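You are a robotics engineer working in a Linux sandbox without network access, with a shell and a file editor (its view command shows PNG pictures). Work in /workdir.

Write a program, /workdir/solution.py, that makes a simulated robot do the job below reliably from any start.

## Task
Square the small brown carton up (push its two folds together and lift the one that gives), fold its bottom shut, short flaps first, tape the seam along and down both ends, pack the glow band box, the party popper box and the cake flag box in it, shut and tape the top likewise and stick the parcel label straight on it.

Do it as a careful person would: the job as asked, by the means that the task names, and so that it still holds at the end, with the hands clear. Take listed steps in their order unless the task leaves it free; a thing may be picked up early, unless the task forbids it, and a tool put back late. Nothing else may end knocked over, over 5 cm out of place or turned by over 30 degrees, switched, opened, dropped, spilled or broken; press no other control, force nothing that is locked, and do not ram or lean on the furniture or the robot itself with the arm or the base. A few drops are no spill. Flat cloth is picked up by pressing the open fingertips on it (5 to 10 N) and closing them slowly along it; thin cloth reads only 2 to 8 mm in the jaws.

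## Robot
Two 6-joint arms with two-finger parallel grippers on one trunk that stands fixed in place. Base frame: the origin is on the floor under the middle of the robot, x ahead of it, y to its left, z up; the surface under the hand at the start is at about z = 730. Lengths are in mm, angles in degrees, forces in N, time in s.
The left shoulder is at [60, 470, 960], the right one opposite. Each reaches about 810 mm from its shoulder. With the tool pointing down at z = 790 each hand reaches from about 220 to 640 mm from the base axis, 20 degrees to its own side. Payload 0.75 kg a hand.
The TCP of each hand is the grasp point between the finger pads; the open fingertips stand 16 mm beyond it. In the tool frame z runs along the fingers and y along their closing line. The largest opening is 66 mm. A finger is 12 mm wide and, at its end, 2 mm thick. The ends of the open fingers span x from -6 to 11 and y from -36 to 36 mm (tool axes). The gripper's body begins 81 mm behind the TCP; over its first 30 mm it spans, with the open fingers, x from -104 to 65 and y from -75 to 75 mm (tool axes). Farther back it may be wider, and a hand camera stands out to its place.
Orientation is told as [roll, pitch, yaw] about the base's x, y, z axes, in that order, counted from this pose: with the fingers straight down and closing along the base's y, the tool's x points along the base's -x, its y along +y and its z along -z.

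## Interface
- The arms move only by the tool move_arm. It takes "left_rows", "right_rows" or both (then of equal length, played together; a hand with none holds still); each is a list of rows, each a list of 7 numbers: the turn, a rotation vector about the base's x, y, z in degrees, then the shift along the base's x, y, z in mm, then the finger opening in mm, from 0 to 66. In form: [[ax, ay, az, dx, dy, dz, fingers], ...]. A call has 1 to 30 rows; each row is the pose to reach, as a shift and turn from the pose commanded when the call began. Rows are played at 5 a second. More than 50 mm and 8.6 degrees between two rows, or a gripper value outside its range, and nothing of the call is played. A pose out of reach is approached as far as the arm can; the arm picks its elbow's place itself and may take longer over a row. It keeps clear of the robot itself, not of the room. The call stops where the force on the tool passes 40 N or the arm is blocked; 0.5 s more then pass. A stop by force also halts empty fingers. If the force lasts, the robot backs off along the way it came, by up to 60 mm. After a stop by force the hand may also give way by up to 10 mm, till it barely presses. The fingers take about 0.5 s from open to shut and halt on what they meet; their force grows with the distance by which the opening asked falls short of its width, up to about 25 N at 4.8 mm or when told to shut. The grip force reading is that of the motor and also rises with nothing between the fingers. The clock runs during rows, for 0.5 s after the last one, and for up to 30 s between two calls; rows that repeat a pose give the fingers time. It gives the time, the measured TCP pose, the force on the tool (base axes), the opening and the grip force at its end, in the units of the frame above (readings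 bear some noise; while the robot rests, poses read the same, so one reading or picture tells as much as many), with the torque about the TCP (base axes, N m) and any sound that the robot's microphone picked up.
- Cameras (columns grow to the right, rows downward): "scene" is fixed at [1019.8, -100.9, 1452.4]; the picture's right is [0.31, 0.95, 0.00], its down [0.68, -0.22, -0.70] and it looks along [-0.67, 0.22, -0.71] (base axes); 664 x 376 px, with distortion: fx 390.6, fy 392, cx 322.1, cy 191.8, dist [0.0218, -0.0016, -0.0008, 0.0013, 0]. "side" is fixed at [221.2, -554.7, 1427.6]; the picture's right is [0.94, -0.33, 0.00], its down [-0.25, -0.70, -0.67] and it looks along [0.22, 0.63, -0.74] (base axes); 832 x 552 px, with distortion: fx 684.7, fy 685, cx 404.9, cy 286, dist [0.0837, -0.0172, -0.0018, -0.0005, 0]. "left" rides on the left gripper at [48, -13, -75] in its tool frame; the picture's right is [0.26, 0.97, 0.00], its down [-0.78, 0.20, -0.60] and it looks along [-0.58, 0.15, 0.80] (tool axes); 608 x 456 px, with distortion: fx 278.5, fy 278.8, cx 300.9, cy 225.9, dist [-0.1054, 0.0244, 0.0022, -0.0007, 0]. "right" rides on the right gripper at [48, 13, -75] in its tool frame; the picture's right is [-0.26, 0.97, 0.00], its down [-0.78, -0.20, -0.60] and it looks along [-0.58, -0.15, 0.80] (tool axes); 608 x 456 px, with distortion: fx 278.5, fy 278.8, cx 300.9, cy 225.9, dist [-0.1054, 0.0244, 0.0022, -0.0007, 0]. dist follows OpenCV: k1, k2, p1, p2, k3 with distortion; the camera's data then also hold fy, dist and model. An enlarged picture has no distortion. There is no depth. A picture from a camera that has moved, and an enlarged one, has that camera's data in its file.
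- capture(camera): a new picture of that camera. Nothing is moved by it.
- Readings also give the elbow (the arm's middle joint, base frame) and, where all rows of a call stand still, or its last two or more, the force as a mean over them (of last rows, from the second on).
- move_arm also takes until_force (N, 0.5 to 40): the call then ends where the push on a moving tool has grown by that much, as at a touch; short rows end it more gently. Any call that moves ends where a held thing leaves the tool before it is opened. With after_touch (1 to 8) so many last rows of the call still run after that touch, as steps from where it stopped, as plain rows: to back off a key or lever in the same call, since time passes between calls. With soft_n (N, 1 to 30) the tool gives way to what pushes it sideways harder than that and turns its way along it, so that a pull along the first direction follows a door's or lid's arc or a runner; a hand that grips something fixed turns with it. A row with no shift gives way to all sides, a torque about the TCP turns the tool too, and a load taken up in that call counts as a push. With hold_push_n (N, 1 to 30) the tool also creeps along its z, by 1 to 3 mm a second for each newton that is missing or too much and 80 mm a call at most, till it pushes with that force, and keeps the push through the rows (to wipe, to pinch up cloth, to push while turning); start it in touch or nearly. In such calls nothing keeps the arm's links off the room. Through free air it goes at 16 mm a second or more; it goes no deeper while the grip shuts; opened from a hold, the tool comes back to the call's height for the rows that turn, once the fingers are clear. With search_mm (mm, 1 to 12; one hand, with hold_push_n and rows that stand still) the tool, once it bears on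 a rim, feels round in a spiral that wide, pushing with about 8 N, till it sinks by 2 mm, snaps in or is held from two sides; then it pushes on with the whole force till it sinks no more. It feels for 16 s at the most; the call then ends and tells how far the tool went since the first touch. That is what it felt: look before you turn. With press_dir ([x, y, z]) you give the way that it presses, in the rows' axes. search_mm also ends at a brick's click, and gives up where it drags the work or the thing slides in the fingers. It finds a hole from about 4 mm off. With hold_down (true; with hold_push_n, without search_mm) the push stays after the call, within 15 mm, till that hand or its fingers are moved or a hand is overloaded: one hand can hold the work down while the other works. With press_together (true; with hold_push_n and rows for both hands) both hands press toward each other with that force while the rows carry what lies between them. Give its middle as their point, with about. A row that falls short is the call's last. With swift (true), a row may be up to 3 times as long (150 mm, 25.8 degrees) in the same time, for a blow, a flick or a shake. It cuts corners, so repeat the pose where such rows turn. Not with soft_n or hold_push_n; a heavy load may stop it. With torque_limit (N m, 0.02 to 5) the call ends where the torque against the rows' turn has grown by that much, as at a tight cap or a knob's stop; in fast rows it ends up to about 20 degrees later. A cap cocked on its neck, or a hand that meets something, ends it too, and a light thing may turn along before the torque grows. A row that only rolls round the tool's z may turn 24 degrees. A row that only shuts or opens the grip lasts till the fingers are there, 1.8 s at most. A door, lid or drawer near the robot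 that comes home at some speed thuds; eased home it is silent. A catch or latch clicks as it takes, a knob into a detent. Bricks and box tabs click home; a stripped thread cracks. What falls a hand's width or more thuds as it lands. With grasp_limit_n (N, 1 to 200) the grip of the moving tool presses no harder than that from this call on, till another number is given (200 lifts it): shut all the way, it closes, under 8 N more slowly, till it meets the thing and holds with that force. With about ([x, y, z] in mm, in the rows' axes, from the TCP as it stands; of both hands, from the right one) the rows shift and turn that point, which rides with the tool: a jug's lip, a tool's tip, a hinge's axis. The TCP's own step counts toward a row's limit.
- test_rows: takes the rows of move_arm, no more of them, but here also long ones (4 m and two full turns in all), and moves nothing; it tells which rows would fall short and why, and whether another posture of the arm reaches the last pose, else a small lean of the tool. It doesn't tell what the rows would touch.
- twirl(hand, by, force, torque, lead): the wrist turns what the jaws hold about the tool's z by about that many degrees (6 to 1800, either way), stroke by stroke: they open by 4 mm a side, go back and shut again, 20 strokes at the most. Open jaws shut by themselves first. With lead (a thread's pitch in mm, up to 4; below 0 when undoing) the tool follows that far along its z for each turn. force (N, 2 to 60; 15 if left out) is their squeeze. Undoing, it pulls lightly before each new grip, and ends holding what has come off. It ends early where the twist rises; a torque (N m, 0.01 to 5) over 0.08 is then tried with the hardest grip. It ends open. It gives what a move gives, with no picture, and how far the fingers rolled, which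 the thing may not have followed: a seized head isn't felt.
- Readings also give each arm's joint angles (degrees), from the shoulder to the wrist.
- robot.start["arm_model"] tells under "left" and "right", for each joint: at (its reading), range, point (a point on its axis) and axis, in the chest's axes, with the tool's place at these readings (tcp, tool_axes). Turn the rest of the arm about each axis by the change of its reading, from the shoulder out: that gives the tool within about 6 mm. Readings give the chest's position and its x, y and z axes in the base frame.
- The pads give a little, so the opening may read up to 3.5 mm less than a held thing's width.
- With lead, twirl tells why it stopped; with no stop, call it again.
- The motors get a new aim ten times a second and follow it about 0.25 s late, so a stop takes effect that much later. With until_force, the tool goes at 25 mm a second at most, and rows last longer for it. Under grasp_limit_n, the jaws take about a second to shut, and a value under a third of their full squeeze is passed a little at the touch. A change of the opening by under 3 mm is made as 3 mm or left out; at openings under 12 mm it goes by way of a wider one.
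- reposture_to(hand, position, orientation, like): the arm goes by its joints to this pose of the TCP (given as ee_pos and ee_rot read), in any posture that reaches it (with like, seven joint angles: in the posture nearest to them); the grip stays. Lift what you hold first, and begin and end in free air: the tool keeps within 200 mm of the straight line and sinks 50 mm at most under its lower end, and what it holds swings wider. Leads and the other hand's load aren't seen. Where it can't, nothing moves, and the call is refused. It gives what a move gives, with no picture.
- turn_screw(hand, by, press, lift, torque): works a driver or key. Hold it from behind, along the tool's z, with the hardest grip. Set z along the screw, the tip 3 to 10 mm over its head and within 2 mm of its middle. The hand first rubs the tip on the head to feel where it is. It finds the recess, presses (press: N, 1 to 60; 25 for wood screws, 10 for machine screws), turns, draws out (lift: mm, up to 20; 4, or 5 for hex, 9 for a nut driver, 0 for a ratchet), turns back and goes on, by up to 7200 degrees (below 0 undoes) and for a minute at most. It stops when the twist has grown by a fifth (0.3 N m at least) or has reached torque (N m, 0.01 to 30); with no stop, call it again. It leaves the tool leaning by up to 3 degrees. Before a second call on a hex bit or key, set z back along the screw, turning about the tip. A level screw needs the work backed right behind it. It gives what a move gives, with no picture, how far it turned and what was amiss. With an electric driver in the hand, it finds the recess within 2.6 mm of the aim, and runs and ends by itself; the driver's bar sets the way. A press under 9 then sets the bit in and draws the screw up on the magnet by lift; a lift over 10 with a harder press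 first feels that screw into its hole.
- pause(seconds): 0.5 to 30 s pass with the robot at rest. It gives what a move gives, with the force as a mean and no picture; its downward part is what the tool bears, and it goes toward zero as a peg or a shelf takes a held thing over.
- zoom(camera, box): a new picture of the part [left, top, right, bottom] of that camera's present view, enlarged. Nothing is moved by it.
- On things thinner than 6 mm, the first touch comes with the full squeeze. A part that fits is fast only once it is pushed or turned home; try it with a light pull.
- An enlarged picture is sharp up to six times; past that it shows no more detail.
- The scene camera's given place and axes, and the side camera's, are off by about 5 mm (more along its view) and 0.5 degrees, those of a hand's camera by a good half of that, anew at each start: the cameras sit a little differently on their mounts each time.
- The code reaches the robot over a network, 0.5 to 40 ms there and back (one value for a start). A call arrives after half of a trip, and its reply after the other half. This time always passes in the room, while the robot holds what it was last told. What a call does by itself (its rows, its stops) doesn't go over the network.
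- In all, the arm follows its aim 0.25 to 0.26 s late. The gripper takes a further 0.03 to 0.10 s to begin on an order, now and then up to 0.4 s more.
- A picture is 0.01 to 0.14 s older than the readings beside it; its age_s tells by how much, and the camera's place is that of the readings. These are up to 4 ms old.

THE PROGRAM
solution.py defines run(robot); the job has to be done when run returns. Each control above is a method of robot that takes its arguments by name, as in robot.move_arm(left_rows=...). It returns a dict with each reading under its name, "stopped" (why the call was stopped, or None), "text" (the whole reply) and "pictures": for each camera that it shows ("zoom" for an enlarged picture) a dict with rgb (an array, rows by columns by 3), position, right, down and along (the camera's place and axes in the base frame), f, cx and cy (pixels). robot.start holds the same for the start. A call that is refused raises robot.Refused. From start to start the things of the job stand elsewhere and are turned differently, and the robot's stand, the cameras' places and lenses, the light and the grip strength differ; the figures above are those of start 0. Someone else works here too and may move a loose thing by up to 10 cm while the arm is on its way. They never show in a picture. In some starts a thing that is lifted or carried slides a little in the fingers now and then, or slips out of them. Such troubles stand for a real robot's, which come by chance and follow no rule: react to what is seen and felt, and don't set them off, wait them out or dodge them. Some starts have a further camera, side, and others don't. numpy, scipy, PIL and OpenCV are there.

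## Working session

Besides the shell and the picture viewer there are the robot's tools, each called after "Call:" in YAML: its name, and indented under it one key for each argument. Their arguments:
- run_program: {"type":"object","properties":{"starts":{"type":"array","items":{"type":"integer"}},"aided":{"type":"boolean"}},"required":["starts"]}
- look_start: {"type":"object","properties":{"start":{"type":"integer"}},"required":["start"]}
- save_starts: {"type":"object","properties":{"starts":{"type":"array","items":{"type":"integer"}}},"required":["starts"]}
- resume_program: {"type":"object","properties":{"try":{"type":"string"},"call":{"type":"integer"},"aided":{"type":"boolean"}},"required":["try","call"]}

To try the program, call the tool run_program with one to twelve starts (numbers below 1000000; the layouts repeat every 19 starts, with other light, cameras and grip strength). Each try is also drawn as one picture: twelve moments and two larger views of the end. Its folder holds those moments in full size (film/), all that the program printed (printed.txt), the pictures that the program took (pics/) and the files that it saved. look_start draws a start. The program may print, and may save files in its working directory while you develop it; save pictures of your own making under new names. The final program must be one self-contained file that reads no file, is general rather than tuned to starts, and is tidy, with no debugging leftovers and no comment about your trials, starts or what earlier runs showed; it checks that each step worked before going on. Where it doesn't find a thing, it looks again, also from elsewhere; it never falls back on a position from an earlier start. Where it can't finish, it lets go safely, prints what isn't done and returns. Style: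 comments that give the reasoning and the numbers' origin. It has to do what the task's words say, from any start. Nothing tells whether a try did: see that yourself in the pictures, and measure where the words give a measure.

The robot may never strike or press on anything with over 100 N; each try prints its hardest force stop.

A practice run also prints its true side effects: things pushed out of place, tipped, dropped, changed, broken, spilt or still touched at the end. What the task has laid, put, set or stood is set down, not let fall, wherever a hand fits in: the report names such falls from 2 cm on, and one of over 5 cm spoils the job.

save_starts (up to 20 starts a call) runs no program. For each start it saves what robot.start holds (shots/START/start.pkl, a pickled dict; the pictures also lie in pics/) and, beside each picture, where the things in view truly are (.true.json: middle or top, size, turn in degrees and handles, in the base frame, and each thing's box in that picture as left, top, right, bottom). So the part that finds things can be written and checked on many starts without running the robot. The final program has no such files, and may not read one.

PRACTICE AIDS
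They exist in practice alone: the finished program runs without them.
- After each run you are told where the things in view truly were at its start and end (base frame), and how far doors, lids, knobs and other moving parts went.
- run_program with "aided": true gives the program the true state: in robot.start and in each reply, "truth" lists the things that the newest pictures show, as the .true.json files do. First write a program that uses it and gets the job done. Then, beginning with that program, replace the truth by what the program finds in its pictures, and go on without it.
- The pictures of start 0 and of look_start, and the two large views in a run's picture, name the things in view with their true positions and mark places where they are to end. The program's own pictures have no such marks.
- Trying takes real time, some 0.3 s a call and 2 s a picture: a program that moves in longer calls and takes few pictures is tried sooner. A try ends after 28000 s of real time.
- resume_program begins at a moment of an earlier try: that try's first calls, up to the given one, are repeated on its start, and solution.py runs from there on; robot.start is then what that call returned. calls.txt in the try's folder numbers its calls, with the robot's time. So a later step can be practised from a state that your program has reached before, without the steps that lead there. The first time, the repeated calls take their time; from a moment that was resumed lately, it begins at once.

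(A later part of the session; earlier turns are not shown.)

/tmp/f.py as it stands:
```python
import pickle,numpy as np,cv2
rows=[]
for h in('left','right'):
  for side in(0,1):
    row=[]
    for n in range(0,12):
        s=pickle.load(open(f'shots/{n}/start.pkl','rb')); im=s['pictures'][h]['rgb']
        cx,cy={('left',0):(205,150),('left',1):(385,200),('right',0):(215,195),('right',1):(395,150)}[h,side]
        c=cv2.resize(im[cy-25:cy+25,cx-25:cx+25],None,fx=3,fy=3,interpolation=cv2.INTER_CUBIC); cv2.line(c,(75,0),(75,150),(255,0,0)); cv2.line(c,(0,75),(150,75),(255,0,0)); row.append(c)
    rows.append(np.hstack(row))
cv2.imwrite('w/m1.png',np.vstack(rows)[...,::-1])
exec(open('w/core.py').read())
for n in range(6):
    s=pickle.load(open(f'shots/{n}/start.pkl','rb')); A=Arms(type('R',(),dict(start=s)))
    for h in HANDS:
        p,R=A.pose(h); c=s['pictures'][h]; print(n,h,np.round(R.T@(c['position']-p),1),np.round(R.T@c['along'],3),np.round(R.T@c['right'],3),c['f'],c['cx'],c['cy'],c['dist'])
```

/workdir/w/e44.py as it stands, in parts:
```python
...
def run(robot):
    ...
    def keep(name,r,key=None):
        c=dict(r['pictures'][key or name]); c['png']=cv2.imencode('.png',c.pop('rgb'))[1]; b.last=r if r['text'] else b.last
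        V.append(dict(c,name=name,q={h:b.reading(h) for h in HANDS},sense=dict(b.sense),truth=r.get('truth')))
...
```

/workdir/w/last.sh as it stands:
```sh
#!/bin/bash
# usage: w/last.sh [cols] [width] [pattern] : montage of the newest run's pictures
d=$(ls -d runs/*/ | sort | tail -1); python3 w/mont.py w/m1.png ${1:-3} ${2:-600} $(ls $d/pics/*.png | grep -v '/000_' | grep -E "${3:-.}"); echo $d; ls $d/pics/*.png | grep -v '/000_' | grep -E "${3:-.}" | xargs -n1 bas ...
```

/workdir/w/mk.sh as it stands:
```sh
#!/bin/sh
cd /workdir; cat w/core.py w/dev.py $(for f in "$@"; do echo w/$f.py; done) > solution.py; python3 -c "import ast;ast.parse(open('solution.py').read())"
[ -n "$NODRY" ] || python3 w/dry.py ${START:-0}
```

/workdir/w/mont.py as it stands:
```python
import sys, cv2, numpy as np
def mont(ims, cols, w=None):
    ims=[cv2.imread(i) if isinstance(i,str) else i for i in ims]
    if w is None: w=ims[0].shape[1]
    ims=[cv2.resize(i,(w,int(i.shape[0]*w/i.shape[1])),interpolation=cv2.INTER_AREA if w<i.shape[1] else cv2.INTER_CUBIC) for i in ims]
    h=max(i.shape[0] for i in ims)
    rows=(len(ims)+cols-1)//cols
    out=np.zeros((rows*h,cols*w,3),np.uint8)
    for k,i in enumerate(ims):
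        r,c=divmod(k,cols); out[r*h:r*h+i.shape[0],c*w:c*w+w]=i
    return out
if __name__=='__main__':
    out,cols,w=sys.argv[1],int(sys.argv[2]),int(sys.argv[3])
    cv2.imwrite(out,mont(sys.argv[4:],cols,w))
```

```bash
cd /workdir/w; for f in e11 e13 e15 rl fl sh tp gl pk; do echo "------ $f"; cat $f.py; done
```

```text
------ e11
def drag(b,C0,az0,C1,az1):
    def at(k,z):
        az=az0+k*(az1-az0); u=heading(az); C=C0+k*(C1-C0)
        return {'left':(*tip(C+60*u+(9+z)*Z,lean(az+180,0)),50),'right':(*tip(C-190*u+(13+z)*Z,lean(az,0)),50)}
    for h in HANDS: b.jump(h,*at(0,100)[h][:2])
    b.move([at(0,20)]); b.move([at(0,-8)],step=10); b.show('press')
    b.move([at(k,-8) for k in(.25,.5,.75,1)],step=10); b.show('dragged'); b.move([at(1,50)]); b.cap('scene'); b.state()
def run(robot):
    b=Dev(robot); drag(b,vec(415,80,730),69,vec(390,105,730),90)
    t=b.tr['carton']; az=t['yaw']+180; u=heading(az); B0=vec(*t['centre'][:2],730)+110*u; T=(-5,0,16)
    def st(t): b.see('scene',vec(400,0,800),300); b.state(t); b.show(t)
    def at(a,sq,lift=0,back=0):
        B=B0+np.interp(a,[15,70],[0,-100])*u
        ll=np.interp(a,[35,100],[20,62]); lr=np.interp(a,[20,80],[16,55])
        C=B-220*u+150*(-cos(a)*u+sin(a)*Z)+3.5*Z-3.5*sin(a)*u
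        d=np.interp(a,[15,45,90],[4,22,45]); f=min(107-lr,max(a,1))if 107-lr<a else 107-lr
        C=C+d*(cos(f)*u-sin(f)*Z)
        return {'left':(*tip(B+(5+lift+np.interp(a,[35,100],[0,12]))*Z+(3.5*sin(a)-sq*.55)*u,lean(az+180,ll),T),50),'right':(*tip(C+lift*Z+(sq*.45-back)*u,lean(az,lr),T),50)}
    b.move([at(2,-24,45)]); b.move([at(2,-24,15)]); b.move([at(2,-24,1),at(2,0)],step=5); st('touch')
    b.move([at(2,30)],step=4); st('sq')
    for a,s in((7,30),(9,36),(14,34),(20,25)): b.move([at(a,s)],step=4); st(a)
    if b.tr['carton right wall']['now']<10: return
    b.move([at(a,s) for a,s in((25,15),(30,10),(35,6),(40,4),(45,2))],step=8); st(45)
    b.move([at(a,0) for a in(50,55,60,65,70)],step=8); st(70)
    b.move([at(a,0) for a in(75,80,85,90)],step=8); st(90)
    for k in(15,30,45): b.move([at(90,0,0,k)],step=8); b.wait(2); st(f'back{k}')
------ e13
def run(robot):
    b=Dev(robot,resume=('019_start0',7)); T=(-5,0,16); ll,lr,zr=20,22,7.3
    t=b.tr['carton']; az=t['yaw']+180; u=heading(az); B0=vec(*t['centre'][:2],730)+110*u; dz={h:0 for h in HANDS}
    def st(t): b.see('scene',vec(400,0,800),300); b.state(t); b.show(t)
    def at(a,gap,f=0,zl=0,zr=zr,back=0):
        B=B0+np.interp(a,[15,75],[0,-100])*u; l=np.interp(a,[45,100],[ll,60]); w=-cos(a)*u+sin(a)*Z
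        C=B-220*u+150*w+(zr-5.2)*Z; d=min(a,45)
        return {'left':(*tip(B+(gap+3.5*sin(a))*u+(12*sin(l)+zl+dz['left'])*Z,lean(az+180,l),T),50,-f*cos(d)*u),'right':(*tip(C-(gap+back)*u+dz['right']*Z,lean(az,lr),T),50,f*(cos(d)*u-sin(d)*Z))}
    b.move([at(2,12,0,26,30)]); b.move([at(2,12,0,-3,12*sin(lr)-3)],step=8)
    dz={h:b.error(h)[2]-3 for h in HANDS}; print('dz',F(list(dz.values())))
    b.move([at(2,16,0,4,zr+4),at(2,7,0,.3)],step=5); b.settle(*HANDS)
    b.move([at(2,-2,3,.3)],step=3); b.show('touch')
    b.move([at(2,-2,16,.3),at(7,-2,20,.3)],step=3); st(6)
    b.move([at(a,-2,f,.3) for a,f in((10,20),(15,20),(20,19))],step=5); st(20)
    if b.tr['carton right wall']['now']<10: return
    b.move([at(a,-2,f,1) for a,f in((25,18),(30,17),(35,15),(40,13),(45,12))],step=8); st(45)
    b.move([at(a,-2,10,1) for a in(50,55,60,65,70)],step=8); st(70)
    b.move([at(a,-2,8,1) for a in(75,80,85,90)],step=8); st(90)
    for a in(80,70,60): b.move([{'right':(at(90,-2,0,1)['right'][0]+150*(-cos(a)*u+(sin(a)-1)*Z),None,None,0*u)}],step=8); b.wait(2); st(f'back{a}')
------ e15
def run(robot):
    b=Dev(robot,resume=('022_start0',24)); u=heading(88); p,R=b.goal('right'); T=vec(-5,0,16); P=p+R@T-150*Z
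    def at(a,f,th,l=22,up=0): return {'right':(*tip(P+150*(-cos(a)*u+sin(a)*Z)+up*Z,lean(88,l),T),None,f*(sin(th)*u-cos(th)*Z))}
    def st(t): b.see('scene',vec(400,60,800),200); b.state(t); b.show(t,['right'])
    b.move([at(95,10,30),at(104,20,5)],step=8); st(104)
    L=b.goal('left')[0]; b.go('left',L+15*u+10*Z,push=0*u,step=8); b.go('left',L+130*u+130*Z); st('left gone')
    for a,f in((108,20),(112,19),(118,17),(126,14),(134,12),(140,10)):
        b.move([at(a,f,0,22-(a-104)*.5)],step=5); st(a)
        if b.tr['carton right wall']['now']<95: return
    b.move([at(a,f,0,l) for a,f,l in((130,7,9),(120,6,14),(110,5,18),(100,3,20),(92,1,22))],step=8); st(92)
    b.move([at(85,0,0,up=15)],step=8); st('off'); b.wait(20); st('wait')
------ rl
SIDE={'left':1,'right':-1}
def roll(b,c0,az0,c1,az1,off,th=10,f=14,top=915,st=None):
    """c0,c1: wall middles at start/end; off: clamp offset (x,z) at start"""
    def at(c,az,rho,gap,f=0,up=0):
        u=heading(az); M=Rz(az-90)@Ry(rho); out={}
        for h,s in SIDE.items():
            R=M@Ry(-45)@lean(-90*s,90-th)
            out[h]=(*tip(c+M@vec(off[0],s*(113.7+gap),off[1])+up*Z,R,(-4,0,16)),50,-s*f*u)
        return out
    up=lambda c:vec(c[0],c[1],top)
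    for h in HANDS: b.jump(h,*at(c0,az0,0,50,0,130)[h][:2],flipped=True)
    b.move([at(c0,az0,0,25,0,60),at(c0,az0,0,15)]); b.settle(*HANDS); b.move([at(c0,az0,0,0,f)],step=4); st('clamp')
    b.move([at(up(c0),az0,0,0,f)],step=20); st('up')
    b.move([at(up(c0+(c1-c0)*k),az0+(az1-az0)*k,90*k,0,f) for k in np.linspace(0,1,15)[1:]],step=20); st('rolled')
    b.move([at(c1+15*Z,az1,90,0,f)],step=20); b.move([at(c1-2*Z,az1,90,0,f)],step=4); st('down')
    b.move([at(c1-2*Z,az1,90,0,0),at(c1,az1,90,15)],step=5); b.move([at(c1,az1,90,45,0,40),at(c1,az1,90,50,0,150)]); st('off')
def right_up(b,c0,az0,c1,az1,st):
    def at(c,az,rho,g,back=0):
        M=Rz(az-90)@Ry(rho); R=M@lean(0,59)
        return {h:(c+M@vec(-110,s*111.7,20)+back*(-R[:,2] if rho==0 else Z),R,g) for h,s in SIDE.items()}
    for h in HANDS: p,R,g=at(c0,az0,0,40,55)[h]; b.jump(h,p+110*Z,R)
    b.move([at(c0,az0,0,40,50)],step=25); b.move([at(c0,az0,0,40)],step=10); b.settle(*HANDS); st('at')
    b.move([at(c0,az0,0,0)]); b.move([at(c0,az0,0,0)]); st('grip')
    mid=lambda k:np.r_[(c0+k*(c1-c0))[:2],TABLE+18+78.5*cos(90*k)+52*sin(90*k)]
    b.move([at(mid(k),az0+k*(az1-az0),90*k,0) for k in np.linspace(0,1,13)],step=15); st('rolled')
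    b.move([at(c1-1*Z,az1,90,0)],step=5); b.move([at(c1-1*Z,az1,90,40)]); b.move([at(c1,az1,90,40,35)],step=15); st('off')
------ fl
def fold_short(b,c,az,st,top=135):
    u=heading(az); v=heading(az-90); H=c[2]+46.2
    def at(a,r,out=0,up=0,l=15):
        W={}
        for h,s in SIDE.items():
            R=tool(-s*sin(l)*u-cos(l)*Z,u)      # D405 on the far side
            P=vec(c[0],c[1],H)+s*u*(111.7+out-r*sin(a)+1.75*cos(a))+Z*(up+r*cos(a)+1.75*sin(a))
            W[h]=(*tip(P,R,(0,-s*35,16)),66)
        return W
    for h in HANDS: b.jump(h,*at(0,55,25,70)[h][:2])
    b.move([at(0,55,25,70),at(0,55,15)]); b.settle(*HANDS)
    for A in((0,15,30),(45,60),(75,90),(105,120),(top,)):
        b.move([at(a,np.interp(a,[0,60],[55,38]),l=np.interp(a,[60,135],[15,22])) for a in A],step=8); st(A[-1])
    b.move([at(a,38,l=20) for a in(120,100,80,60)]+[at(30,70,20,60)],step=15); st('off')
def swivel(b,c0,az0,c1,az1,st,h='right'):
    def at(k,up,g):
        az=az0+k*(az1-az0); c=c0+k*(c1-c0); v=heading(az-90)
        u=heading(az); return {h:(c-76.7*v-45*u+(126-24+up)*Z,tool(sin(25)*u-cos(25)*Z,-v),g)}
    b.jump(h,*at(0,80,50)[h][:2]); b.move([at(0,50,50),at(0,0,50)],step=20); b.move([at(0,0,0)]); b.move([at(0,0,0)]); st('grip')
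    b.move([at(k,3,0) for k in np.linspace(0,1,9)],step=15,twist=4); b.move([at(1,-1,0)]); b.settle(h); b.move([at(1,-1,40)]); b.move([at(1,60,40)]); st('turned')
def fold_long(b,c,az,st):
    v=heading(az-90); H=c[2]+50.3
    def at(a,r,out=0,up=0,f=0):
        W={}; l=np.interp(a,[30,80],[24,28])
        for h,s in SIDE.items():
            R=tool(-s*sin(l)*v-cos(l)*Z,v); n=s*v*cos(a)+Z*sin(a)
            P=vec(c[0],c[1],H)+s*v*(76.7+out-r*sin(a))+Z*(up+r*cos(a))+1.75*n
            W[h]=(*tip(P,R,(0,-s*35,16)),66,-f*n)
        return W
    for h in HANDS: b.jump(h,*at(0,55,25,50)[h][:2])
    b.move([at(0,55,25,50),at(0,55,15)]); b.settle(*HANDS)
    for A in((0,10,20),(30,),(45,60),(75,90)):
        b.move([at(a,np.interp(a,[0,60],[55,48]),f=np.interp(a,[0,40,90],[2,7,14])) for a in A],step=6); st(A[-1])
        if b.last['stopped']: return
    b.move([at(90,48,f=22)]); st('press')
    b.move([at(a,48) for a in(80,60,40)]+[at(20,70,30,30)],step=15); st('off')
------ sh
SIDE={'left':1,'right':-1}
def handR(h,az,lam,th,far=False):
    s=SIDE[h]; w=heading(az-90)*(1 if far else -1)      # outward across the long flap
    R=turn(np.cross(w,Z)*th)@lean(az+90+90*s,lam); return s,w,R,np.sign(R[:,1]@w)
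def shut(b,c,az,st,look):
    u=heading(az); H=vec(c[0],c[1],c[2]+50.3)
    def edge(h,sa,up=0,out=0,f=0,th=0,fl=0,over=None):
        s,w,R,o=handR(h,az,56,th); n=w*cos(th)+Z*sin(th); P=H+s*u*(110+out)+(up-1)*Z+w*(76.7-sa)
        g=66 if over is None else min(66,(H+76.7*w-P)@n+1.75-12-over); K=vec(15.2,-o*(g/2+12),-17)
        return {h:(P-R@K,R,g,wrench(-f*Z,R@K)+wrench(-fl*n,R@vec(0,o*g/2,0)))}
    both=lambda *a,**k:{**edge('left',*a,**k),**edge('right',*a,**k)}
    def withdraw(h):
        p,R=b.goal(h); g=b.grip[h]; p=p+8*Z
        b.move([{h:(p-3*Z,R,g+12,np.zeros(3))},{h:(p-65*R[:,2],R,g+16)}],step=10)
    for h in HANDS: b.jump(h,*edge(h,52,90,70)[h][:2])
    b.move([both(54,46,50),both(54,46,3)],step=15); b.move([both(74,44)]); b.settle(*HANDS)
    b.move([both(74,10,f=3),both(74,0,f=7),both(74,0,f=13)],step=6)
    b.move([both(74,f=13,th=a,fl=np.interp(a,[0,40],[1,3]),over=np.interp(a,[0,40,62],[0,5,10])) for a in(10,20,30,40,50,56,62)],step=6,twist=4); st('tilted')
    withdraw('right'); st('right out')
    c,az=look(); u=heading(az); H=vec(c[0],c[1],c[2]+50.3)
    def press(a,r,f=0,up=0):
        s,w,R,o=handR('right',az,22,(a-90)*.6); n=w*cos(a)+Z*sin(a)
        return {'right':(*tip(H-35*u+w*(76.7-r*sin(a))+Z*(r*cos(a)+up)+1.75*n,R,(7,0,16)),0,-f*unit(n+Z))}
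    b.go('right',b.goal('right')[0]+70*Z); b.move([press(55,52,up=60),press(55,52,up=10)],step=25); b.move([press(60,52,3),press(72,52,7)],step=5); st('over')
    withdraw('left'); st('left out')
    b.move([press(80,52,10),press(90,52,20)],step=5); st('near 90')
    def far(a,f=0,out=0,up=0):
        s,w,R,o=handR('left',az,35,0,True); n=w*cos(a)+Z*sin(a); r=np.interp(a,[0,90],[55,43])
        return {'left':(*tip(H+80*u+w*(76.7-r*sin(a))+Z*(r*cos(a)+up)+(1.75+out)*n,R,(7,o*33,16)),66,-f*n)}
    b.go('left',b.goal('left')[0]+70*Z); b.move([far(-10,0,20,60),far(-10,0,15)],step=25)
    b.move([far(a,np.interp(a,[0,40,90],[1,6,14])) for a in range(0,91,10)],step=6); st('far 90')
    hold=lambda l:{'left':(*tip(H+80*u+1.7*Z,lean(az+180,l),(7,0,16)),66,-20*Z)}
    b.move([hold(35),press(90,52),press(90,52,up=20)],step=8); b.shift('right',-100*u+100*Z); b.move([hold(22)]); st('held')
------ tp
SIDE={'left':1,'right':-1}
def gun_arc(G,yaw):
    A=Rz(yaw); P=G+A@vec(-56,-18,-5); N=G+A@vec(150,-18,-29)
    return P,A@DOWN@Rz(-179.9),lambda a:N+A@Ry(a)@A.T@(P-N)
def put_gun(b,G,yaw,st):
    h='right'; P,R,arc=gun_arc(G,yaw); top=arc(55)+vec(-30,0,80); q=inverse(h,top,R)
    b.swing(h,np.r_[q[:5],b.aim[h][5]],q); st('above')
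    b.move([{h:(arc(55)+25*Z,)}]+[{h:(arc(a),)} for a in(50,40,30)],step=12); st('30')
    b.move([{h:(arc(a),)} for a in(20,10,0)],step=10); b.settle(h); st('down')
    b.go(h,g=50); b.go(h,P+120*Z); st('off')
def spin(b,c,az,c1,az1,st,look):
    """turn the carton anticlockwise from az to az1 with clamps whose axis stays within 45..135"""
    def at(cc,n,out,f=0,up=0):
        W={}
        for h,s in SIDE.items():
            o=s*heading(n); R=tool(-sin(33)*o-cos(33)*Z,heading(n)); K=vec(1,s*33,16)
            W[h]=(*tip(cc+out*o+(32+up)*Z,R,K),66,wrench(-f*o,R@K))
        return W
    while az1-az>4:
        k=int(np.ceil((42-az)/90)); n=az+90*k; half=113.5 if k%2==0 else 78.5; by=min(135-n,az1-az)
        b.move([at(c,n,half+15,0,40)],step=30); b.move([at(c,n,half+12)],step=20); b.move([at(c,n,half,7)],step=6)
        b.move([at(c+t*(c1-c),n+t*by,half,7) for t in np.linspace(0,1,10)],step=20,twist=5); c=c1; n+=by
        b.move([at(c,n,half),at(c,n,half+10)],step=8); b.move([at(c,n,half+8,0,40)],step=25); az+=by; st(az); c,az=look(c,az)
def hold(b,c,az):
    u=heading(az); at=lambda up,f:{'left':(*tip(c+80*u+(52+up)*Z,lean(az+180,20),(7,0,16)),66,-f*Z)}
    b.move([at(50,0),at(12,0)],step=30); b.move([at(0,5),at(0,20)],step=6)
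def unhold(b):
    b.move([{'left':(b.goal('left')[0]+3*Z,None,66,np.zeros(3))}],step=6); b.shift('left',60*Z)
def strip(b,c,az,st):
    h='right'; u=heading(az); b.ih=ih=inhand(52,(51,-17,51)); T=c+(52.5+12)*Z; E=c+52.5*Z-113.5*u
    at=lambda P,al,f=(0,0,0):gunat(P,min(az+180,268),al,ih,f)
    b.go(h,vec(400,-380,1020)); q=inverse(h,*at(T-130*u+50*Z,15)[h][:2])
    b.swing(h,np.r_[b.aim[h][:5],q[5]],q); b.move([at(T+15*u+20*Z,15)],step=25); st('near')
    b.move([at(T+15*u,15),at(T+15*u-22*Z,15,-7*Z)],step=4); st('down')
    b.move([at(T-104*u-22*Z,15,-7*Z)],step=6); st('-100')
    b.move([at(T-112*u-10*Z,15,-6*Z),at(E-25*u+5*Z,12),at(E-25*u-14*Z,5)],step=4,twist=3); st('corner')
    W=E-12*u
    for i in range(5):
        b.move([at(W-14*Z,5,8*u)],step=3); e=(roller(b,ih)-W)@u; print('e',e); W=W+e*u
        if abs(e)<1.5: break
    b.move([at(W-56*Z,5,8*u)],step=4); st('wall')
    b.move([at(W-20*u-56*Z,5),at(W-110*u-30*Z,10)],step=8); st('off'); b.shift(h,40*u+90*Z)
------ gl
ROLLER=vec(141.5,-50.5,0)
def inhand(beta=48,o=(53,-13,39)):
    c,s=cos(beta),sin(beta); return vec(*o),np.array([[c,0,s],[0,-1,0],[s,0,-c]]).T
def gunR(az,al):
    d=heading(az); x=-(cos(al)*d+sin(al)*Z); y=-sin(al)*d+cos(al)*Z
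    return np.column_stack([x,y,np.cross(x,y)])
def guntool(P,az,al,ih):
    o,Q=ih; R=gunR(az,al)@Q.T; return np.array(P,float)-R@(o+Q@ROLLER),R
def roller(b,ih):
    o,Q=ih; p,R=b.pose('right'); return p+R@(o+Q@ROLLER)
def gunstate(b,tag=''):
    t=b.tr['red tape gun']; p,R=b.pose('right'); d=R.T@(np.array(t['centre'])-t['handles'][0])
    print(f'#{b.n}',tag,'gun c',F(R.T@(t['centre']-p)),'h',F(R.T@(t['handles'][0]-p)),'beta',F(atan2(d[2],d[0])),'yw',F(atan2(-d[1],np.hypot(d[0],d[2]))),'yaw',t['yaw'],'tilt',t['tilt'],'w',b.width('right'))
def take_gun(b,G,yaw):
    h='right'; A=Rz(yaw); P=G+A@vec(-56,-18,-5); R=A@DOWN@Rz(-179.9)
    b.jump(h,P+150*Z,A@DOWN@Rz(-90)); b.go(h,None,R,twist=8); b.go(h,P+35*Z,g=50); b.go(h,P,step=10); b.settle(h)
    b.go(h,g=0); b.go(h); b.show('shut',[h])
    N=G+A@vec(150,-18,-29)
    b.move([{h:(N+A@Ry(a)@A.T@(P-N)+10*Z,)} for a in(10,20,30,40,55,70)],step=12); b.shift(h,vec(-40,0,50))
    b.cap('right'); gunstate(b,'lifted')
def gunat(P,az,al,ih,f=(0,0,0)):
    p,R=guntool(P,az,al,ih); o,Q=ih
    return {'right':(p,R,0,wrench(np.array(f,float),P-p)+wrench(3.5*Z,R@(o+Q@vec(35,-5,0))))}
def pry(b):
    t_=b.tr['red tape gun']; p,R=b.pose('right'); d=R.T@(np.array(t_['centre'])-t_['handles'][0]); return f"yw {atan2(-d[1],np.hypot(d[0],d[2]))-10.3:.1f} beta {atan2(d[2],d[0]):.1f} w {b.width('right')} c {F(R.T@(t_['centre']-p),0)}"
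def carton(b):
    t=b.tr['carton']; az=t['yaw']%180; v=heading(az-90); c=vec(*t['centre']); return c+76.7*v*(1 if abs(wrap(t['yaw']-az))>90 else -1),az
def looker(b):
    def look(c,az):
        if not b.last['text']: return c,az
        t=b.tr['carton']; a=az+wrap(t['yaw']-az,180); c1=vec(*t['centre']); v=heading(a-90); c1=c1+76.7*v*np.sign((c-c1)@v); print('   look',F(c1-c),a-az); return c1,a
    return look
------ pk
SIDE={'left':1,'right':-1}
BOX={'glow band box':(180,36,36),'party popper box':(110,52,42),'cake flag box':(95,50,32)}
def spread(b,c,az):
    u=heading(az); v=heading(az-90)
    def at(out,z): return {h:(*tip(c+s*out*v+z*Z,lean(az+90+90*s,30),(2,0,16)),0) for h,s in SIDE.items()}
    b.move([at(58,150)],step=30); b.move([at(60,100)],step=15); b.move([at(75,100),at(100,98)],step=6); b.move([at(60,100),at(60,150)],step=15)
def pack(b,h,name,B,yaw,c,az,along,across,tilt,pitch,off,st):
    """off: the box's middle lies this far ahead of the TCP (toward the D405)"""
    L,W,H=BOX[name]; u=heading(az); v=heading(az-90)
    Rin=turn(-u*tilt)@lean(az+90+90*SIDE[h],pitch); qin=inverse(h,c+along*u+100*Z,Rin)
    opts=[(y,inverse(h,B+20*Z,lean(y,pitch))) for y in(yaw,yaw+180)]
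    y,q=min((o for o in opts if margin(o[1])>5),key=lambda o:abs(o[1][5]-qin[5]))
    R=lean(y,pitch); P=B+(H/2-1)*Z-off*heading(y); K=R.T@(B-P)
    b.jump(h,P+110*Z,R); b.go(h,P+28*Z,g=min(66,W+20)); b.settle(h); b.go(h,P,step=8); b.go(h,g=0,grasp_limit_n=12); b.go(h); b.show('grip',[h])
    b.go(h,P+190*Z,step=20); st('lifted')
    low=737.5+1.5+W/2*abs(sin(tilt))+H/2*cos(tilt)
    at=lambda a,z,g=None:{h:(*tip(np.r_[(c+a*u+across*v)[:2],z],Rin,K),g)}
    a0=np.clip(along,L/2-95,95-L/2)
    b.swing(h,inverse(h,*at(a0,low+182)[h][:2])); b.move([at(a0,low+55)],step=15); b.move([at(along,low+50),at(along,low)],step=8); b.settle(h); st('in'); b.show('in',[h])
    b.move([at(along,low,W+8)]); b.move([at(along,low+25),at(a0,low+35)],step=10); b.trim[h]*=0; b.move([at(a0,low+180)],step=20); b.shift(h,vec(0,SIDE[h]*200,0)); st('out')
```

```bash
cd /workdir/w; for f in e39 e40 e42 e43 col lay sfm design; do echo "------ $f"; cat $f.py; done
```

```text
------ e39
def run(robot):
    b=Dev(robot,resume=('069_start0',372)); S=[vec(325,-4,782),84]; lk=looker(b)
    def st(t): b.see('scene',S[0]+40*Z,260); b.state(t)
    def look():
        S[:]=lk(*S); return S
    fold_short(b,*S,lambda t:st(t) if t in(130,'off') else 0,130); look()
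    shut(b,*S,st,look); look(); b.show('end')
------ e40
def run(robot):
    b=Dev(robot,resume=('070_start0',414)); c=vec(331,2,782); az=90; look=looker(b)
    def st(t):
        if t in('-100','wall','off') or not isinstance(t,str): b.see('scene',c+vec(0,-30,40),230); b.state(t); b.show(t,['right'])
    def gun():
        b.cap('scene'); t=b.tr['red tape gun']; print('gun',t['centre'],t['yaw']); return (vec(*t['centre']),t['yaw']) if b.last['text'] else (vec(453,-369,768),-6)
    b.go('right',grasp_limit_n=200); b.go('left',grasp_limit_n=200)
    G,yaw=gun(); take_gun(b,G,yaw); strip(b,c,az,st); put_gun(b,G,yaw,lambda t:0); b.ih=None; unhold(b); st(0); c,az=look(c,az)
    b.jump('right',vec(400,-130,930),lean(95,22,90))
    spin(b,c,az,vec(355,0,782),262,st,look); c,az=look(vec(355,0,782),82)
    b.shift('right',vec(0,-100,50)); hold(b,c,az); G1,yaw=gun(); take_gun(b,G1,yaw); strip(b,c,az,st); put_gun(b,G,yaw,lambda t:0); unhold(b); b.shift('left',vec(0,150,50)); st(0); b.see('side',c,200)
------ e42
def run(robot):
    b=Dev(robot,resume=('072_start0',532)); h='left'; a=-3; d=heading(a); E=vec(553,355,814)-57*d; R=lean(a,75,90)
    def st(t,P=E+30*d): b.see('side',P,150); L=b.tr['parcel label']; print(t,L['centre'],L['yaw'],L['tilt'],L['foot_top_z'],L['size']); b.show(t,[h])
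    at=lambda s,z=0,g=None:{h:(*tip(E+s*d+z*Z,R),g)}
    b.move([at(-15,0,30)],step=10); b.settle(h); b.move([at(14,-1)],step=6); st('at'); b.cap(h)
    b.move([at(14,-1,0)]); b.move([at(14,-1,0)]); st('pinch')
    for s,z in((4,4),(-20,10),(-60,20),(-110,40)): b.move([at(s,z)],step=5); st(s,E+(s+30)*d)
    b.cap(h); b.move([at(-110,90)],step=15); st('up',E-50*d+60*Z); b.see('scene',E-50*d+60*Z,130)
------ e43
def run(robot):
    b=Dev(robot,resume=('073_start0',554)); h='left'; c=vec(355,4,782); az=82; u=heading(az); v=heading(az-90); R=lean(az+180,72,90); T=c+52.5*Z+25*v
    def st(t,cam='scene'): b.see(cam,T+20*u,150); L=b.tr['parcel label']; print(t,F([(L['centre']-c)@u,(L['centre']-c)@v,L['centre'][2]]),L['yaw'],L['tilt'],L['foot_top_z']); b.show(t,[h])
    b.call('zoom',camera='side',box=[600,170,800,360])
    at=lambda s,z=0,g=None:{h:(*tip(T+s*u+z*Z,R),g)}
    b.swing(h,inverse(h,*at(32,90)[h][:2],b.aim[h])); st('over')
    b.move([at(30,60)],step=10); b.settle(h); st(60)
    for s,z in((30,45),(35,35),(40,22),(42,10),(43,4)): b.move([at(s,z)],step=4); st(z)
    pr=lambda s,z,f=0:{'right':(*tip(T+s*u+z*Z,lean(az,20),(7,0,16)),0,-f*Z)}
    b.jump('right',*pr(-40,80)['right'][:2]); b.move([pr(-40,12),pr(-40,0,3),pr(-40,0,8)],step=6); st('press'); b.move([pr(-40,10),pr(-5,10),pr(-5,0,3),pr(-5,0,8)],step=6); st('press2')
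    b.move([at(43,8,10)]); st('open'); b.move([at(55,8)],step=4); st('out'); b.move([at(75,8)],step=4); st('out'); b.move([at(130,50)],step=15)
    b.move([pr(-5,15),pr(40,15),pr(40,0,3),pr(40,0,8)],step=6); b.move([pr(40,30),pr(-150,100)]); st('end'); st('end','side')
------ col
def grid(xs,ys,zs,r): return [(x,y,z,r) for x in xs for y in ys for z in zs]
def hand_balls(g):
    B=grid((-13,13),np.linspace(-61,61,7),(-84,),16)+grid((-66,-88),(-7,7),(-101,-119),16)+grid((60,),(-10,10),(-95,),12)+grid((38,),(0,),(-95,),14)+grid((-40,),(0,),(-115,),14)+grid((0,),(0,),(-120,-150,-180,-200),36)
    for s in(-1,1):
        for z,w,t in((12,4,3),(0,7,4),(-15,10,6),(-32,13,9),(-52,17,10)): B+=grid((1-w,1+w),(s*(g/2+t),),(z,),t)
    return np.array(B,float)
GUN=np.array([(x,-19,0,15) for x in range(-140,-20,20)]+[(38+36*cos(a),4+36*sin(a),z,18) for a in range(0,360,30) for z in(-10,10)]+[(143,-58,z,12) for z in(-17,0,17)]+[(110,-40,-20,12),(80,-35,-20,12)],float)
def balls(h,q,g,ih=None):
    e,w,p,R=links(h,q); B=hand_balls(g)
    if ih is not None: B=np.vstack([B,np.c_[ih[0]+GUN[:,:3]@ih[1].T,GUN[:,3]]])
    A=np.c_[p+B[:,:3]@R.T,B[:,3]]
    return np.vstack([A,[(*(e+t*(w-e)),36) for t in np.linspace(0,1,9)]])
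def apart(A,B): return float((np.linalg.norm(A[:,None,:3]-B[None,:,:3],axis=2)-A[:,None,3]-B[None,:,3]).min())
def off_box(A,c,yaw,half):
    d=np.abs((A[:,:3]-c)@Rz(yaw))-half
    return float((np.linalg.norm(np.maximum(d,0),axis=1)+np.minimum(d.max(1),0)-A[:,3]).min())
------ lay
import json,glob,numpy as np,cv2
def things(n):
    T={}
    for f in glob.glob(f'/workdir/shots/{n}/pics/*.true.json'):
        d=json.load(open(f))
        for t in (d if isinstance(d,list) else d.get('things',d)): T[t['name'].replace('small brown ','')]=t
    return T
def rect(t,size=None,off=(0,0)):
    a=np.radians(t['yaw']); R=np.array([[np.cos(a),-np.sin(a)],[np.sin(a),np.cos(a)]]); s=np.array(size or t['size'][:2])/2
    return np.array([t['centre'][:2]+R@(s*k+off) for k in([1,1],[1,-1],[-1,-1],[-1,1])])
if __name__=='__main__':
    im=np.full((650,1300,3),255,np.uint8); P=lambda p:np.int32(np.c_[650-p[:,1],750-p[:,0]])
    for x in range(100,800,100): cv2.line(im,(0,750-x),(1300,750-x),(220,220,220)); cv2.putText(im,str(x),(0,750-x),0,.4,(0,0,0))
    for y in range(-600,700,100): cv2.line(im,(650-y,0),(650-y,650),(220,220,220)); cv2.putText(im,str(y),(650-y,12),0,.4,(0,0,0))
    col={'carton':(60,120,180),'glow band box':(0,160,0),'party popper box':(200,0,0),'cake flag box':(200,100,255),'label feeder':(0,0,0),'order board':(160,160,160),'tape gun board':(160,160,160),'red tape gun':(0,0,255)}
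    names=set()
    for n in range(19):
        T=things(n); names|=set(T)
        for k,c in col.items():
            if k in T: cv2.polylines(im,[P(rect(T[k],(370,245),(75,0)) if k=='carton' else rect(T[k]))],True,c)
    cv2.imwrite('/workdir/w/m1.png',im); print([n for n in names if 'carton' not in n])
------ sfm
exec(open('w/base.py').read())
import glob
from scipy.optimize import least_squares
from scipy.sparse import lil_matrix, csr_matrix
import scipy.sparse as sp
from scipy.sparse.linalg import spsolve
def load(f):
    c=json.load(open(f[:-4]+'.json')); c['rgb']=cv2.imread(f); c['file']=f; return c
def camR(c):
    U,_,V=np.linalg.svd(np.column_stack([c['right'],c['down'],c['along']])); return U@V
def norm_pts(c,uv):
    K=np.array([[c['f'],0,c['cx']],[0,c.get('fy',c['f']),c['cy']],[0,0,1]])
    return cv2.undistortPointsIter(np.asarray(uv,float).reshape(-1,1,2),K,np.array(c.get('dist',[0]*5),float),None,None,(3,30,1e-9)).reshape(-1,2) if hasattr(cv2,'undistortPointsIter') else cv2.undistortPoints(np.asarray(uv,float).reshape(-1,1,2),K,np.array(c.get('dist',[0]*5),float)).reshape(-1,2)
def run_sfm(d):
    cams=[load(f) for f in sorted(glob.glob(d+'/pics/*.png'))]
    sift=cv2.SIFT_create(2500,contrastThreshold=0.015)
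    for c in cams:
        g=cv2.cvtColor(c['rgb'],cv2.COLOR_BGR2GRAY); m=None
        c['hand']='left' in c['file'] or 'right' in c['file']
        dark=cv2.morphologyEx((cv2.blur(g,(3,3))<62).astype(np.uint8),cv2.MORPH_OPEN,np.ones((11,11)))
        m=(1-cv2.dilate(dark,np.ones((13,13))))*255
        kp,de=sift.detectAndCompute(g,m.astype(np.uint8)); c['x']=norm_pts(c,[k.pt for k in kp]); de=np.sqrt(de/de.sum(1,keepdims=True)); c['de']=de.astype(np.float32)
        c['R']=camR(c); c['p']=np.array(c['position'],float)
    par={}
    def find(a):
        while par.setdefault(a,a)!=a: par[a]=par[par[a]]; a=par[a]
        return a
    for i,a in enumerate(cams):
        for j in range(i):
            b=cams[j]
            D=2-2*a['de']@b['de'].T; k=D.argmin(1); d1=D[np.arange(len(k)),k]; back=D.argmin(0); D[np.arange(len(k)),k]=9; d2=D.min(1)
            ok=np.nonzero((d1<0.62*d2)&(back[k]==np.arange(len(k))))[0]
            if len(ok)<15: continue
            E,inl=cv2.findEssentialMat(a['x'][ok],b['x'][k[ok]],np.eye(3),cv2.RANSAC,0.999,1.0/280)
            if inl is None or inl.sum()<14: continue
            for u in ok[inl.ravel()>0]: par[find((i,u))]=find((j,k[u]))
    tr={}
    for a in list(par): tr.setdefault(find(a),[]).append(a)
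    tr=[t for t in tr.values() if len(t)>=3 and len({i for i,_ in t})==len(t)]
    print(len(tr),'tracks')
    obs=np.array([(n,i,*cams[i]['x'][u]) for n,t in enumerate(tr) for i,u in t]); pi=obs[:,0].astype(int); ci=obs[:,1].astype(int); x=obs[:,2:]
    R=np.array([c['R'] for c in cams]); p=np.array([c['p'] for c in cams]); f=np.array([min(c['f'],500) for c in cams])[ci]
    R_0,p_0=R.copy(),p.copy()
    def tri():
        d=np.einsum('nij,nj->ni',R[ci],np.c_[x,np.ones(len(x))]); d/=np.linalg.norm(d,axis=1,keepdims=True)
        A=np.eye(3)-d[:,:,None]*d[:,None,:]; AA=np.zeros((len(tr),3,3)); bb=np.zeros((len(tr),3)); dm=np.zeros((len(tr),3)); pm=np.zeros((len(tr),3)); n=np.bincount(pi)[:,None]
        np.add.at(AA,pi,A); np.add.at(bb,pi,np.einsum('nij,nj->ni',A,p[ci])); np.add.at(dm,pi,d); np.add.at(pm,pi,p[ci])
        far=pm/n+dm/n*2500
        return np.linalg.solve(AA+1e-3*np.eye(3),(bb+1e-3*far)[:,:,None])[:,:,0]
    X=tri(); nc=len(cams)
    sw=np.array([[1/np.radians(4)]*3+[1/10.]*3 if c['hand'] else [1/np.radians(.4)]*3+[1/4.]*3 for c in cams])
    for it,sc in enumerate([40,30,20,20,10,10,5,5,3,3,2,2,1,1,1,1,1,1,1,1,1,1]):
        if it in (3,6,9): X=tri()
        Y=np.einsum('nji,nj->ni',R[ci],X[pi]-p[ci]); z=Y[:,2]; good=z>50; z=np.where(good,z,1e3)
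        r=(Y[:,:2]/z[:,None]-x)*f[:,None]; e=np.linalg.norm(r,axis=1); w=good/(1+(e/sc)**2)**.5/max(.5,sc/2)
        Jp=np.zeros((len(x),2,3)); Jp[:,0,0]=Jp[:,1,1]=1/z; Jp[:,:,2]=-Y[:,:2]/z[:,None]**2; Jp*=(f*w)[:,None,None]
        JX=np.einsum('nij,nkj->nik',Jp,R[ci]); Jr=np.cross(JX,(X[pi]-p[ci])[:,None,:]); Jc=np.concatenate([Jr,-JX],2)
        rows=np.arange(2*len(x)).reshape(-1,2,1)
        A=sp.csr_matrix((Jc.ravel(),(np.broadcast_to(rows,Jc.shape).ravel(),np.broadcast_to((ci*6)[:,None,None]+np.arange(6),Jc.shape).ravel())),(2*len(x),6*nc))
        B=sp.csr_matrix((JX.ravel(),(np.broadcast_to(rows,JX.shape).ravel(),np.broadcast_to((pi*3)[:,None,None]+np.arange(3),JX.shape).ravel())),(2*len(x),3*len(tr)))
        rr=(r*w[:,None]).ravel()
        V=np.zeros((len(tr),3,3)); np.add.at(V,pi,np.einsum('nij,nik->njk',JX,JX)); V+=np.eye(3)*(1e-3*np.trace(V,axis1=1,axis2=2)[:,None,None]*(it<8)+1e-6)
        Vi=sp.bsr_matrix((np.linalg.inv(V),np.arange(len(tr)),np.arange(len(tr)+1))).tocsr()
        Wm=A.T@B; pr=np.c_[Rot.from_matrix(R@R_0.transpose(0,2,1)).as_rotvec(),p-p_0].ravel()
        S=(A.T@A-Wm@Vi@Wm.T).toarray()+np.diag(sw.ravel()**2); g=A.T@rr-Wm@(Vi@(B.T@rr))+sw.ravel()**2*pr
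        dc=-np.linalg.solve(S,g); dX=-Vi@(B.T@rr+Wm.T@dc); dc=dc.reshape(-1,6)
        R=Rot.from_rotvec(dc[:,:3]).as_matrix()@R; p=p+dc[:,3:]; X=X+dX.reshape(-1,3)
    print('median err',np.median(e),(e<1.5).mean())
    out={c['file'].split('/')[-1]:dict(R=R[i],p=p[i],R0=R_0[i],p0=p_0[i],n=int(((ci==i)&(e<1.5)).sum())) for i,c in enumerate(cams)}
    pickle.dump((out,X,np.bincount(pi,e<1.5)),open(d+'/sfm.pkl','wb')); return out
if __name__=='__main__':
    out=run_sfm(sys.argv[1])
    for k,o in out.items(): print(k,o['n'],F(rv(o['R']@o['R0'].T)),F(o['p']-o['p0']))
------ design
import sys; sys.path.insert(0,'/workdir/w'); import lay
exec(open('/workdir/w/core.py').read()); exec(open('/workdir/w/col.py').read())
def mount(h):
    s=SIGN[h]; al=unit(vec(-.577,-.153*s,.802)); r=vec(-.256*s,.967,0); r=unit(r-al*(al@r)); return vec(48.3,12.8*s,-74.6),np.column_stack([r,np.cross(al,r),al])
def cam(h,q,x):
    p,R=forward(h,q+x[:6]); m,M=mount(h); return p+R@(m+x[6:9]),R@turn(x[9:12])@M
def J(h,q):
    p,R=cam(h,q,np.zeros(12)); return np.array([np.r_[(p1-p),rotvec(R1@R.T)]/.01 for p1,R1 in(cam(h,q,d) for d in np.eye(12)*.01)]).T,p
rng=np.random.default_rng(int(sys.argv[1])); C=[]
while len(C)<500:
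    p=rng.uniform([230,100,900],[520,560,1100]); T=[vec(750,0,850),vec(700,50,800),vec(450,350,760),vec(500,100,740)][rng.integers(4)]+rng.normal(0,30,3); d=T-p
    if norm(d)<230: continue
    R=lean(atan2(d[1],d[0]),atan2(np.hypot(d[0],d[1]),-d[2])+5,rng.uniform(-80,80)); q=inverse('left',p,R)
    if margin(q)<10 or q[1]<-30 or not -15<q[0]<75 or abs(q[4])<20 or abs(q[3])>95 or abs(q[5])>130 or norm(links('left',q)[1]-shoulder('left'))>555: continue
    B=balls('left',q,66)
    if (B[:,1]-B[:,3]).min()<45 or (B[:,2]-B[:,3]).min()<870 or (B[:,0]+B[:,3]).max()>570: continue
    C.append(q)
prior=np.r_[np.tile(np.r_[.4,.4,.5,2,1.2,1.5,[1.7]*3,[.2]*3],2),[100]*3,[10]*3,.2]
def info(q):
    I=np.zeros((31,31))
    for k,h in enumerate(HANDS):
        j,p=J(h,q); A=np.zeros((6,31)); A[:,12*k:12*k+12]=j; A[:3,24:27]=np.eye(3); A[3:,27:30]=np.eye(3); d=p-vec(500,0,800); A[:3,27:30]=np.radians(np.cross(np.eye(3),d)).T; A[:3,30]=d
        A/=np.r_[[1.2]*3,[.12]*3][:,None]; I+=A.T@A
    return I
W=[inverse('left',vec(*p),lean(a,t)) for p,a,t in(((355,110,800),-90,20),((355,110,900),-90,56),((430,350,780),-90,0),((355,0,850),-90,30),((350,200,740),-90,20))]
G=np.vstack([np.array([(forward('left',q+d)[0]-forward('left',q)[0])/.01 for d in np.eye(6)*.01]).T for q in W]); Q=np.zeros((31,31)); Q[:6,:6]=G.T@G/len(W)
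Is=[info(q) for q in C]; cost=lambda I:np.sqrt(np.trace(Q@np.linalg.inv(I)))
for K in(8,12):
    S=list(rng.choice(len(C),K,replace=False))
    for _ in range(3):
        for i in range(K):
            I=np.diag(1/prior**2)+sum(Is[j] for k,j in enumerate(S) if k!=i); S[i]=min((j for j in range(len(C)) if j not in S[:i]+S[i+1:]),key=lambda j:cost(I+Is[j]))
    print(K,round(cost(I+Is[S[-1]]),2))
    for j in sorted(S,key=lambda j:C[j][0]):
        p,R=forward('left',C[j]); print('  ',np.round(C[j]).astype(int).tolist(),np.round(p),round(atan2(R[1,2],R[0,2])),round(np.degrees(np.arccos(-R[2,2]))))
```

```bash
cd /workdir; sed -i "s/; b.last=r if r\['text'\] else b.last//" w/e44.py; cat w/e44.py | head -8; START=0 w/mk.sh e44
```

```text
TOUR=[[-11,-25,115,22,78,-130],[-12,-13,135,91,60,-125],[-13,-9,126,76,57,-33],[30,10,110,35,55,-45],[32,23,64,12,81,-111],[5,5,100,0,72,0],[48,0,95,-12,62,-20],[74,-8,100,-33,72,-4],[68,-15,130,-89,41,41],[47,24,59,-10,83,91],[75,-12,119,-42,83,116],[43,39,64,-22,106,98],[40,15,100,-5,50,60]]
def run(robot):
    b=Dev(robot,cal=None); V=[]; t0=time.time()
    def keep(name,r,key=None):
        c=dict(r['pictures'][key or name]); c['png']=cv2.imencode('.png',c.pop('rgb'))[1]
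        V.append(dict(c,name=name,q={h:b.reading(h) for h in HANDS},sense=dict(b.sense),truth=r.get('truth')))
    for n in('scene','left','right'): keep(n,robot.start)
    for k,q in enumerate(TOUR):
dry ok 40
```

Call:
run_program:
  starts: [19]
  aided: true

```text
start 19: the program ran to its end; ended at 48 s after 40 calls; force stops 0; side effects: none; picture: runs/076_start19/film.png
truly, at the start (base frame, mm): small brown carton middle [415.0, 80.0, 732.0], turned -111.0 degrees; glow band box middle [407.0, -246.0, 757.0], turned -5.0 degrees; small brown carton inside top [373.0, 96.0, 808.0], turned -111.0 degrees; party popper box middle [438.0, 362.0, 760.0], turned -93.0 degrees; cake flag box middle [353.0, 366.0, 755.0], turned -93.0 degrees; parcel label middle [553.0, 355.0, 814.0], turned -93.0 degrees; small brown carton back bottom flap middle [278.0, -28.0, 741.0], turned to 0.0 degrees (shut 90.0, open 0.0); small brown carton right bottom flap middle [269.0, -62.0, 734.0], turned to -0.0 degrees (shut 90.0, open 0.0); small brown carton back wall middle [361.0, -60.0, 741.0], turned to 178.0 degrees (shut 90.0, open 0.0); small brown carton right wall middle [348.0, -93.0, 734.0], turned to 2.0 degrees (shut 90.0, open 0.0); order board middle [478.0, 360.0, 734.0], turned -93.0 degrees; label feeder middle [579.0, 354.0, 776.0], turned -93.0 degrees; small brown carton front bottom flap middle [332.0, 112.0, 732.0], turned to 0.0 degrees (shut 90.0, open 0.0); small brown carton back top flap middle [444.0, -92.0, 741.0], turned to 0.0 degrees (shut 90.0, open 0.0); small brown carton right top flap middle [427.0, -124.0, 734.0], turned to -0.0 degrees (shut 90.0, open 0.0); small brown carton left bottom flap middle [348.0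, 143.0, 738.0], turned to 0.0 degrees (shut 90.0, open 0.0)
truly, at the end (base frame, mm): small brown carton middle [415.0, 80.0, 732.0], turned -111.0 degrees; glow band box middle [407.0, -246.0, 757.0], turned -5.0 degrees; small brown carton inside top [373.0, 96.0, 808.0], turned -111.0 degrees; party popper box middle [438.0, 362.0, 760.0], turned -93.0 degrees; cake flag box middle [353.0, 366.0, 755.0], turned -93.0 degrees; parcel label middle [553.0, 355.0, 814.0], turned -93.0 degrees; small brown carton left wall middle [428.0, 112.0, 738.0], turned to 2.0 degrees (shut 90.0, open 0.0); small brown carton right top flap middle [427.0, -124.0, 734.0], turned to -0.0 degrees (shut 90.0, open 0.0); small brown carton left bottom flap middle [348.0, 143.0, 738.0], turned to 0.0 degrees (shut 90.0, open 0.0); small brown carton back top flap middle [444.0, -92.0, 741.0], turned to 0.0 degrees (shut 90.0, open 0.0); small brown carton front bottom flap middle [332.0, 112.0, 732.0], turned to 0.0 degrees (shut 90.0, open 0.0); small brown carton right wall middle [348.0, -93.0, 734.0], turned to 2.0 degrees (shut 90.0, open 0.0); small brown carton left top flap middle [507.0, 82.0, 738.0], turned to 0.0 degrees (shut 90.0, open 0.0); small brown carton back wall middle [361.0, -60.0, 741.0], turned to 178.0 degrees (shut 90.0, open 0.0); small brown carton front top flap middle [498.0, 48.0, 732.0], turned to 0.0 degrees (shut 90.0, open 0.0); tape gun board middle [459.0, -341.0, 734.0], turned -95.0 degrees
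truly, parts that move: small brown carton back bottom flap turns from 90 (shut) to 0 (open) degrees: 0 at the start, 0 to 0 on the way, 0 at the end; small brown carton right bottom flap turns from 90 (shut) to 0 (open) degrees: -0 at the start, -0 to -0 on the way, -0 at the end; small brown carton back wall turns from 90 (shut) to 0 (open) degrees: 178 at the start, 178 to 178 on the way, 178 at the end; small brown carton right wall turns from 90 (shut) to 0 (open) degrees: 2 at the start, 2 to 2 on the way, 2 at the end; small brown carton front bottom flap turns from 90 (shut) to 0 (open) degrees: 0 at the start, 0 to 0 on the way, 0 at the end; small brown carton back top flap turns from 90 (shut) to 0 (open) degrees: 0 at the start, 0 to 0 on the way, 0 at the end; small brown carton right top flap turns from 90 (shut) to 0 (open) degrees: -0 at the start, -0 to -0 on the way, -0 at the end; small brown carton left bottom flap turns from 90 (shut) to 0 (open) degrees: 0 at the start, 0 to 0 on the way, 0 at the end
```

```bash
cd /workdir; cat runs/076_start19/log.txt; ls runs/076_start19 runs/076_start19/pics | head -80; w/last.sh 6 330 >/dev/null
```

```text
0 [0.6, 0.2, 7.7] [1.1, 0.5, 12.7] 9.053009510040283
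1 [1.1, 1.1, 4.9] [0.7, -0.1, 8.7] 15.526609182357788
2 [2.5, 1.8, 6.1] [0.9, -0.4, 8.6] 20.293066263198853
3 [1.5, 0.7, 7.6] [3.5, 0.6, 10.3] 24.983552932739258
4 [1.3, -0.6, 7.2] [1.1, 1.7, 10.3] 30.82624316215515
5 [1.5, 2.0, 6.0] [1.9, 0.3, 10.7] 38.15357947349548
6 [0.7, -1.5, 7.2] [0.8, 2.7, 11.2] 42.6690628528595
7 [0.6, 0.3, 6.4] [-0.9, 2.2, 10.7] 45.91565299034119
8 [0.5, -0.1, 6.0] [1.2, 1.3, 10.9] 50.20770025253296
9 [0.8, -0.1, 7.3] [0.7, 1.5, 10.6] 56.458961963653564
10 [0.4, 0.6, 7.0] [-0.1, 1.8, 11.7] 60.92933702468872
11 [1.0, -1.6, 7.2] [0.8, 1.1, 9.9] 64.94583368301392
12 [0.4, -0.6, 5.7] [1.3, 1.1, 10.6] 69.11935949325562
runs/076_start19:
calls.txt
film
film.png
log.txt
pics
printed.txt
solution.py
state.pkl
views.pkl

runs/076_start19/pics:
000_left.json
000_left.png
000_right.json
000_right.png
000_scene.json
000_scene.png
000_side.json
000_side.png
003_left.json
003_left.png
004_right.json
004_right.png
005_scene.json
005_scene.png
007_left.json
007_left.png
008_right.json
008_right.png
011_left.json
011_left.png
012_right.json
012_right.png
014_left.json
014_left.png
015_right.json
015_right.png
018_left.json
018_left.png
019_right.json
019_right.png
022_left.json
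022_left.png
023_right.json
023_right.png
025_left.json
025_left.png
026_right.json
026_right.png
028_left.json
028_left.png
029_right.json
029_right.png
032_left.json
032_left.png
033_right.json
033_right.png
036_left.json
036_left.png
037_right.json
037_right.png
039_left.json
039_left.png
040_right.json
040_right.png
042_left.json
042_left.png
043_right.json
043_right.png
046_left.json
046_left.png
047_right.json
047_right.png
```

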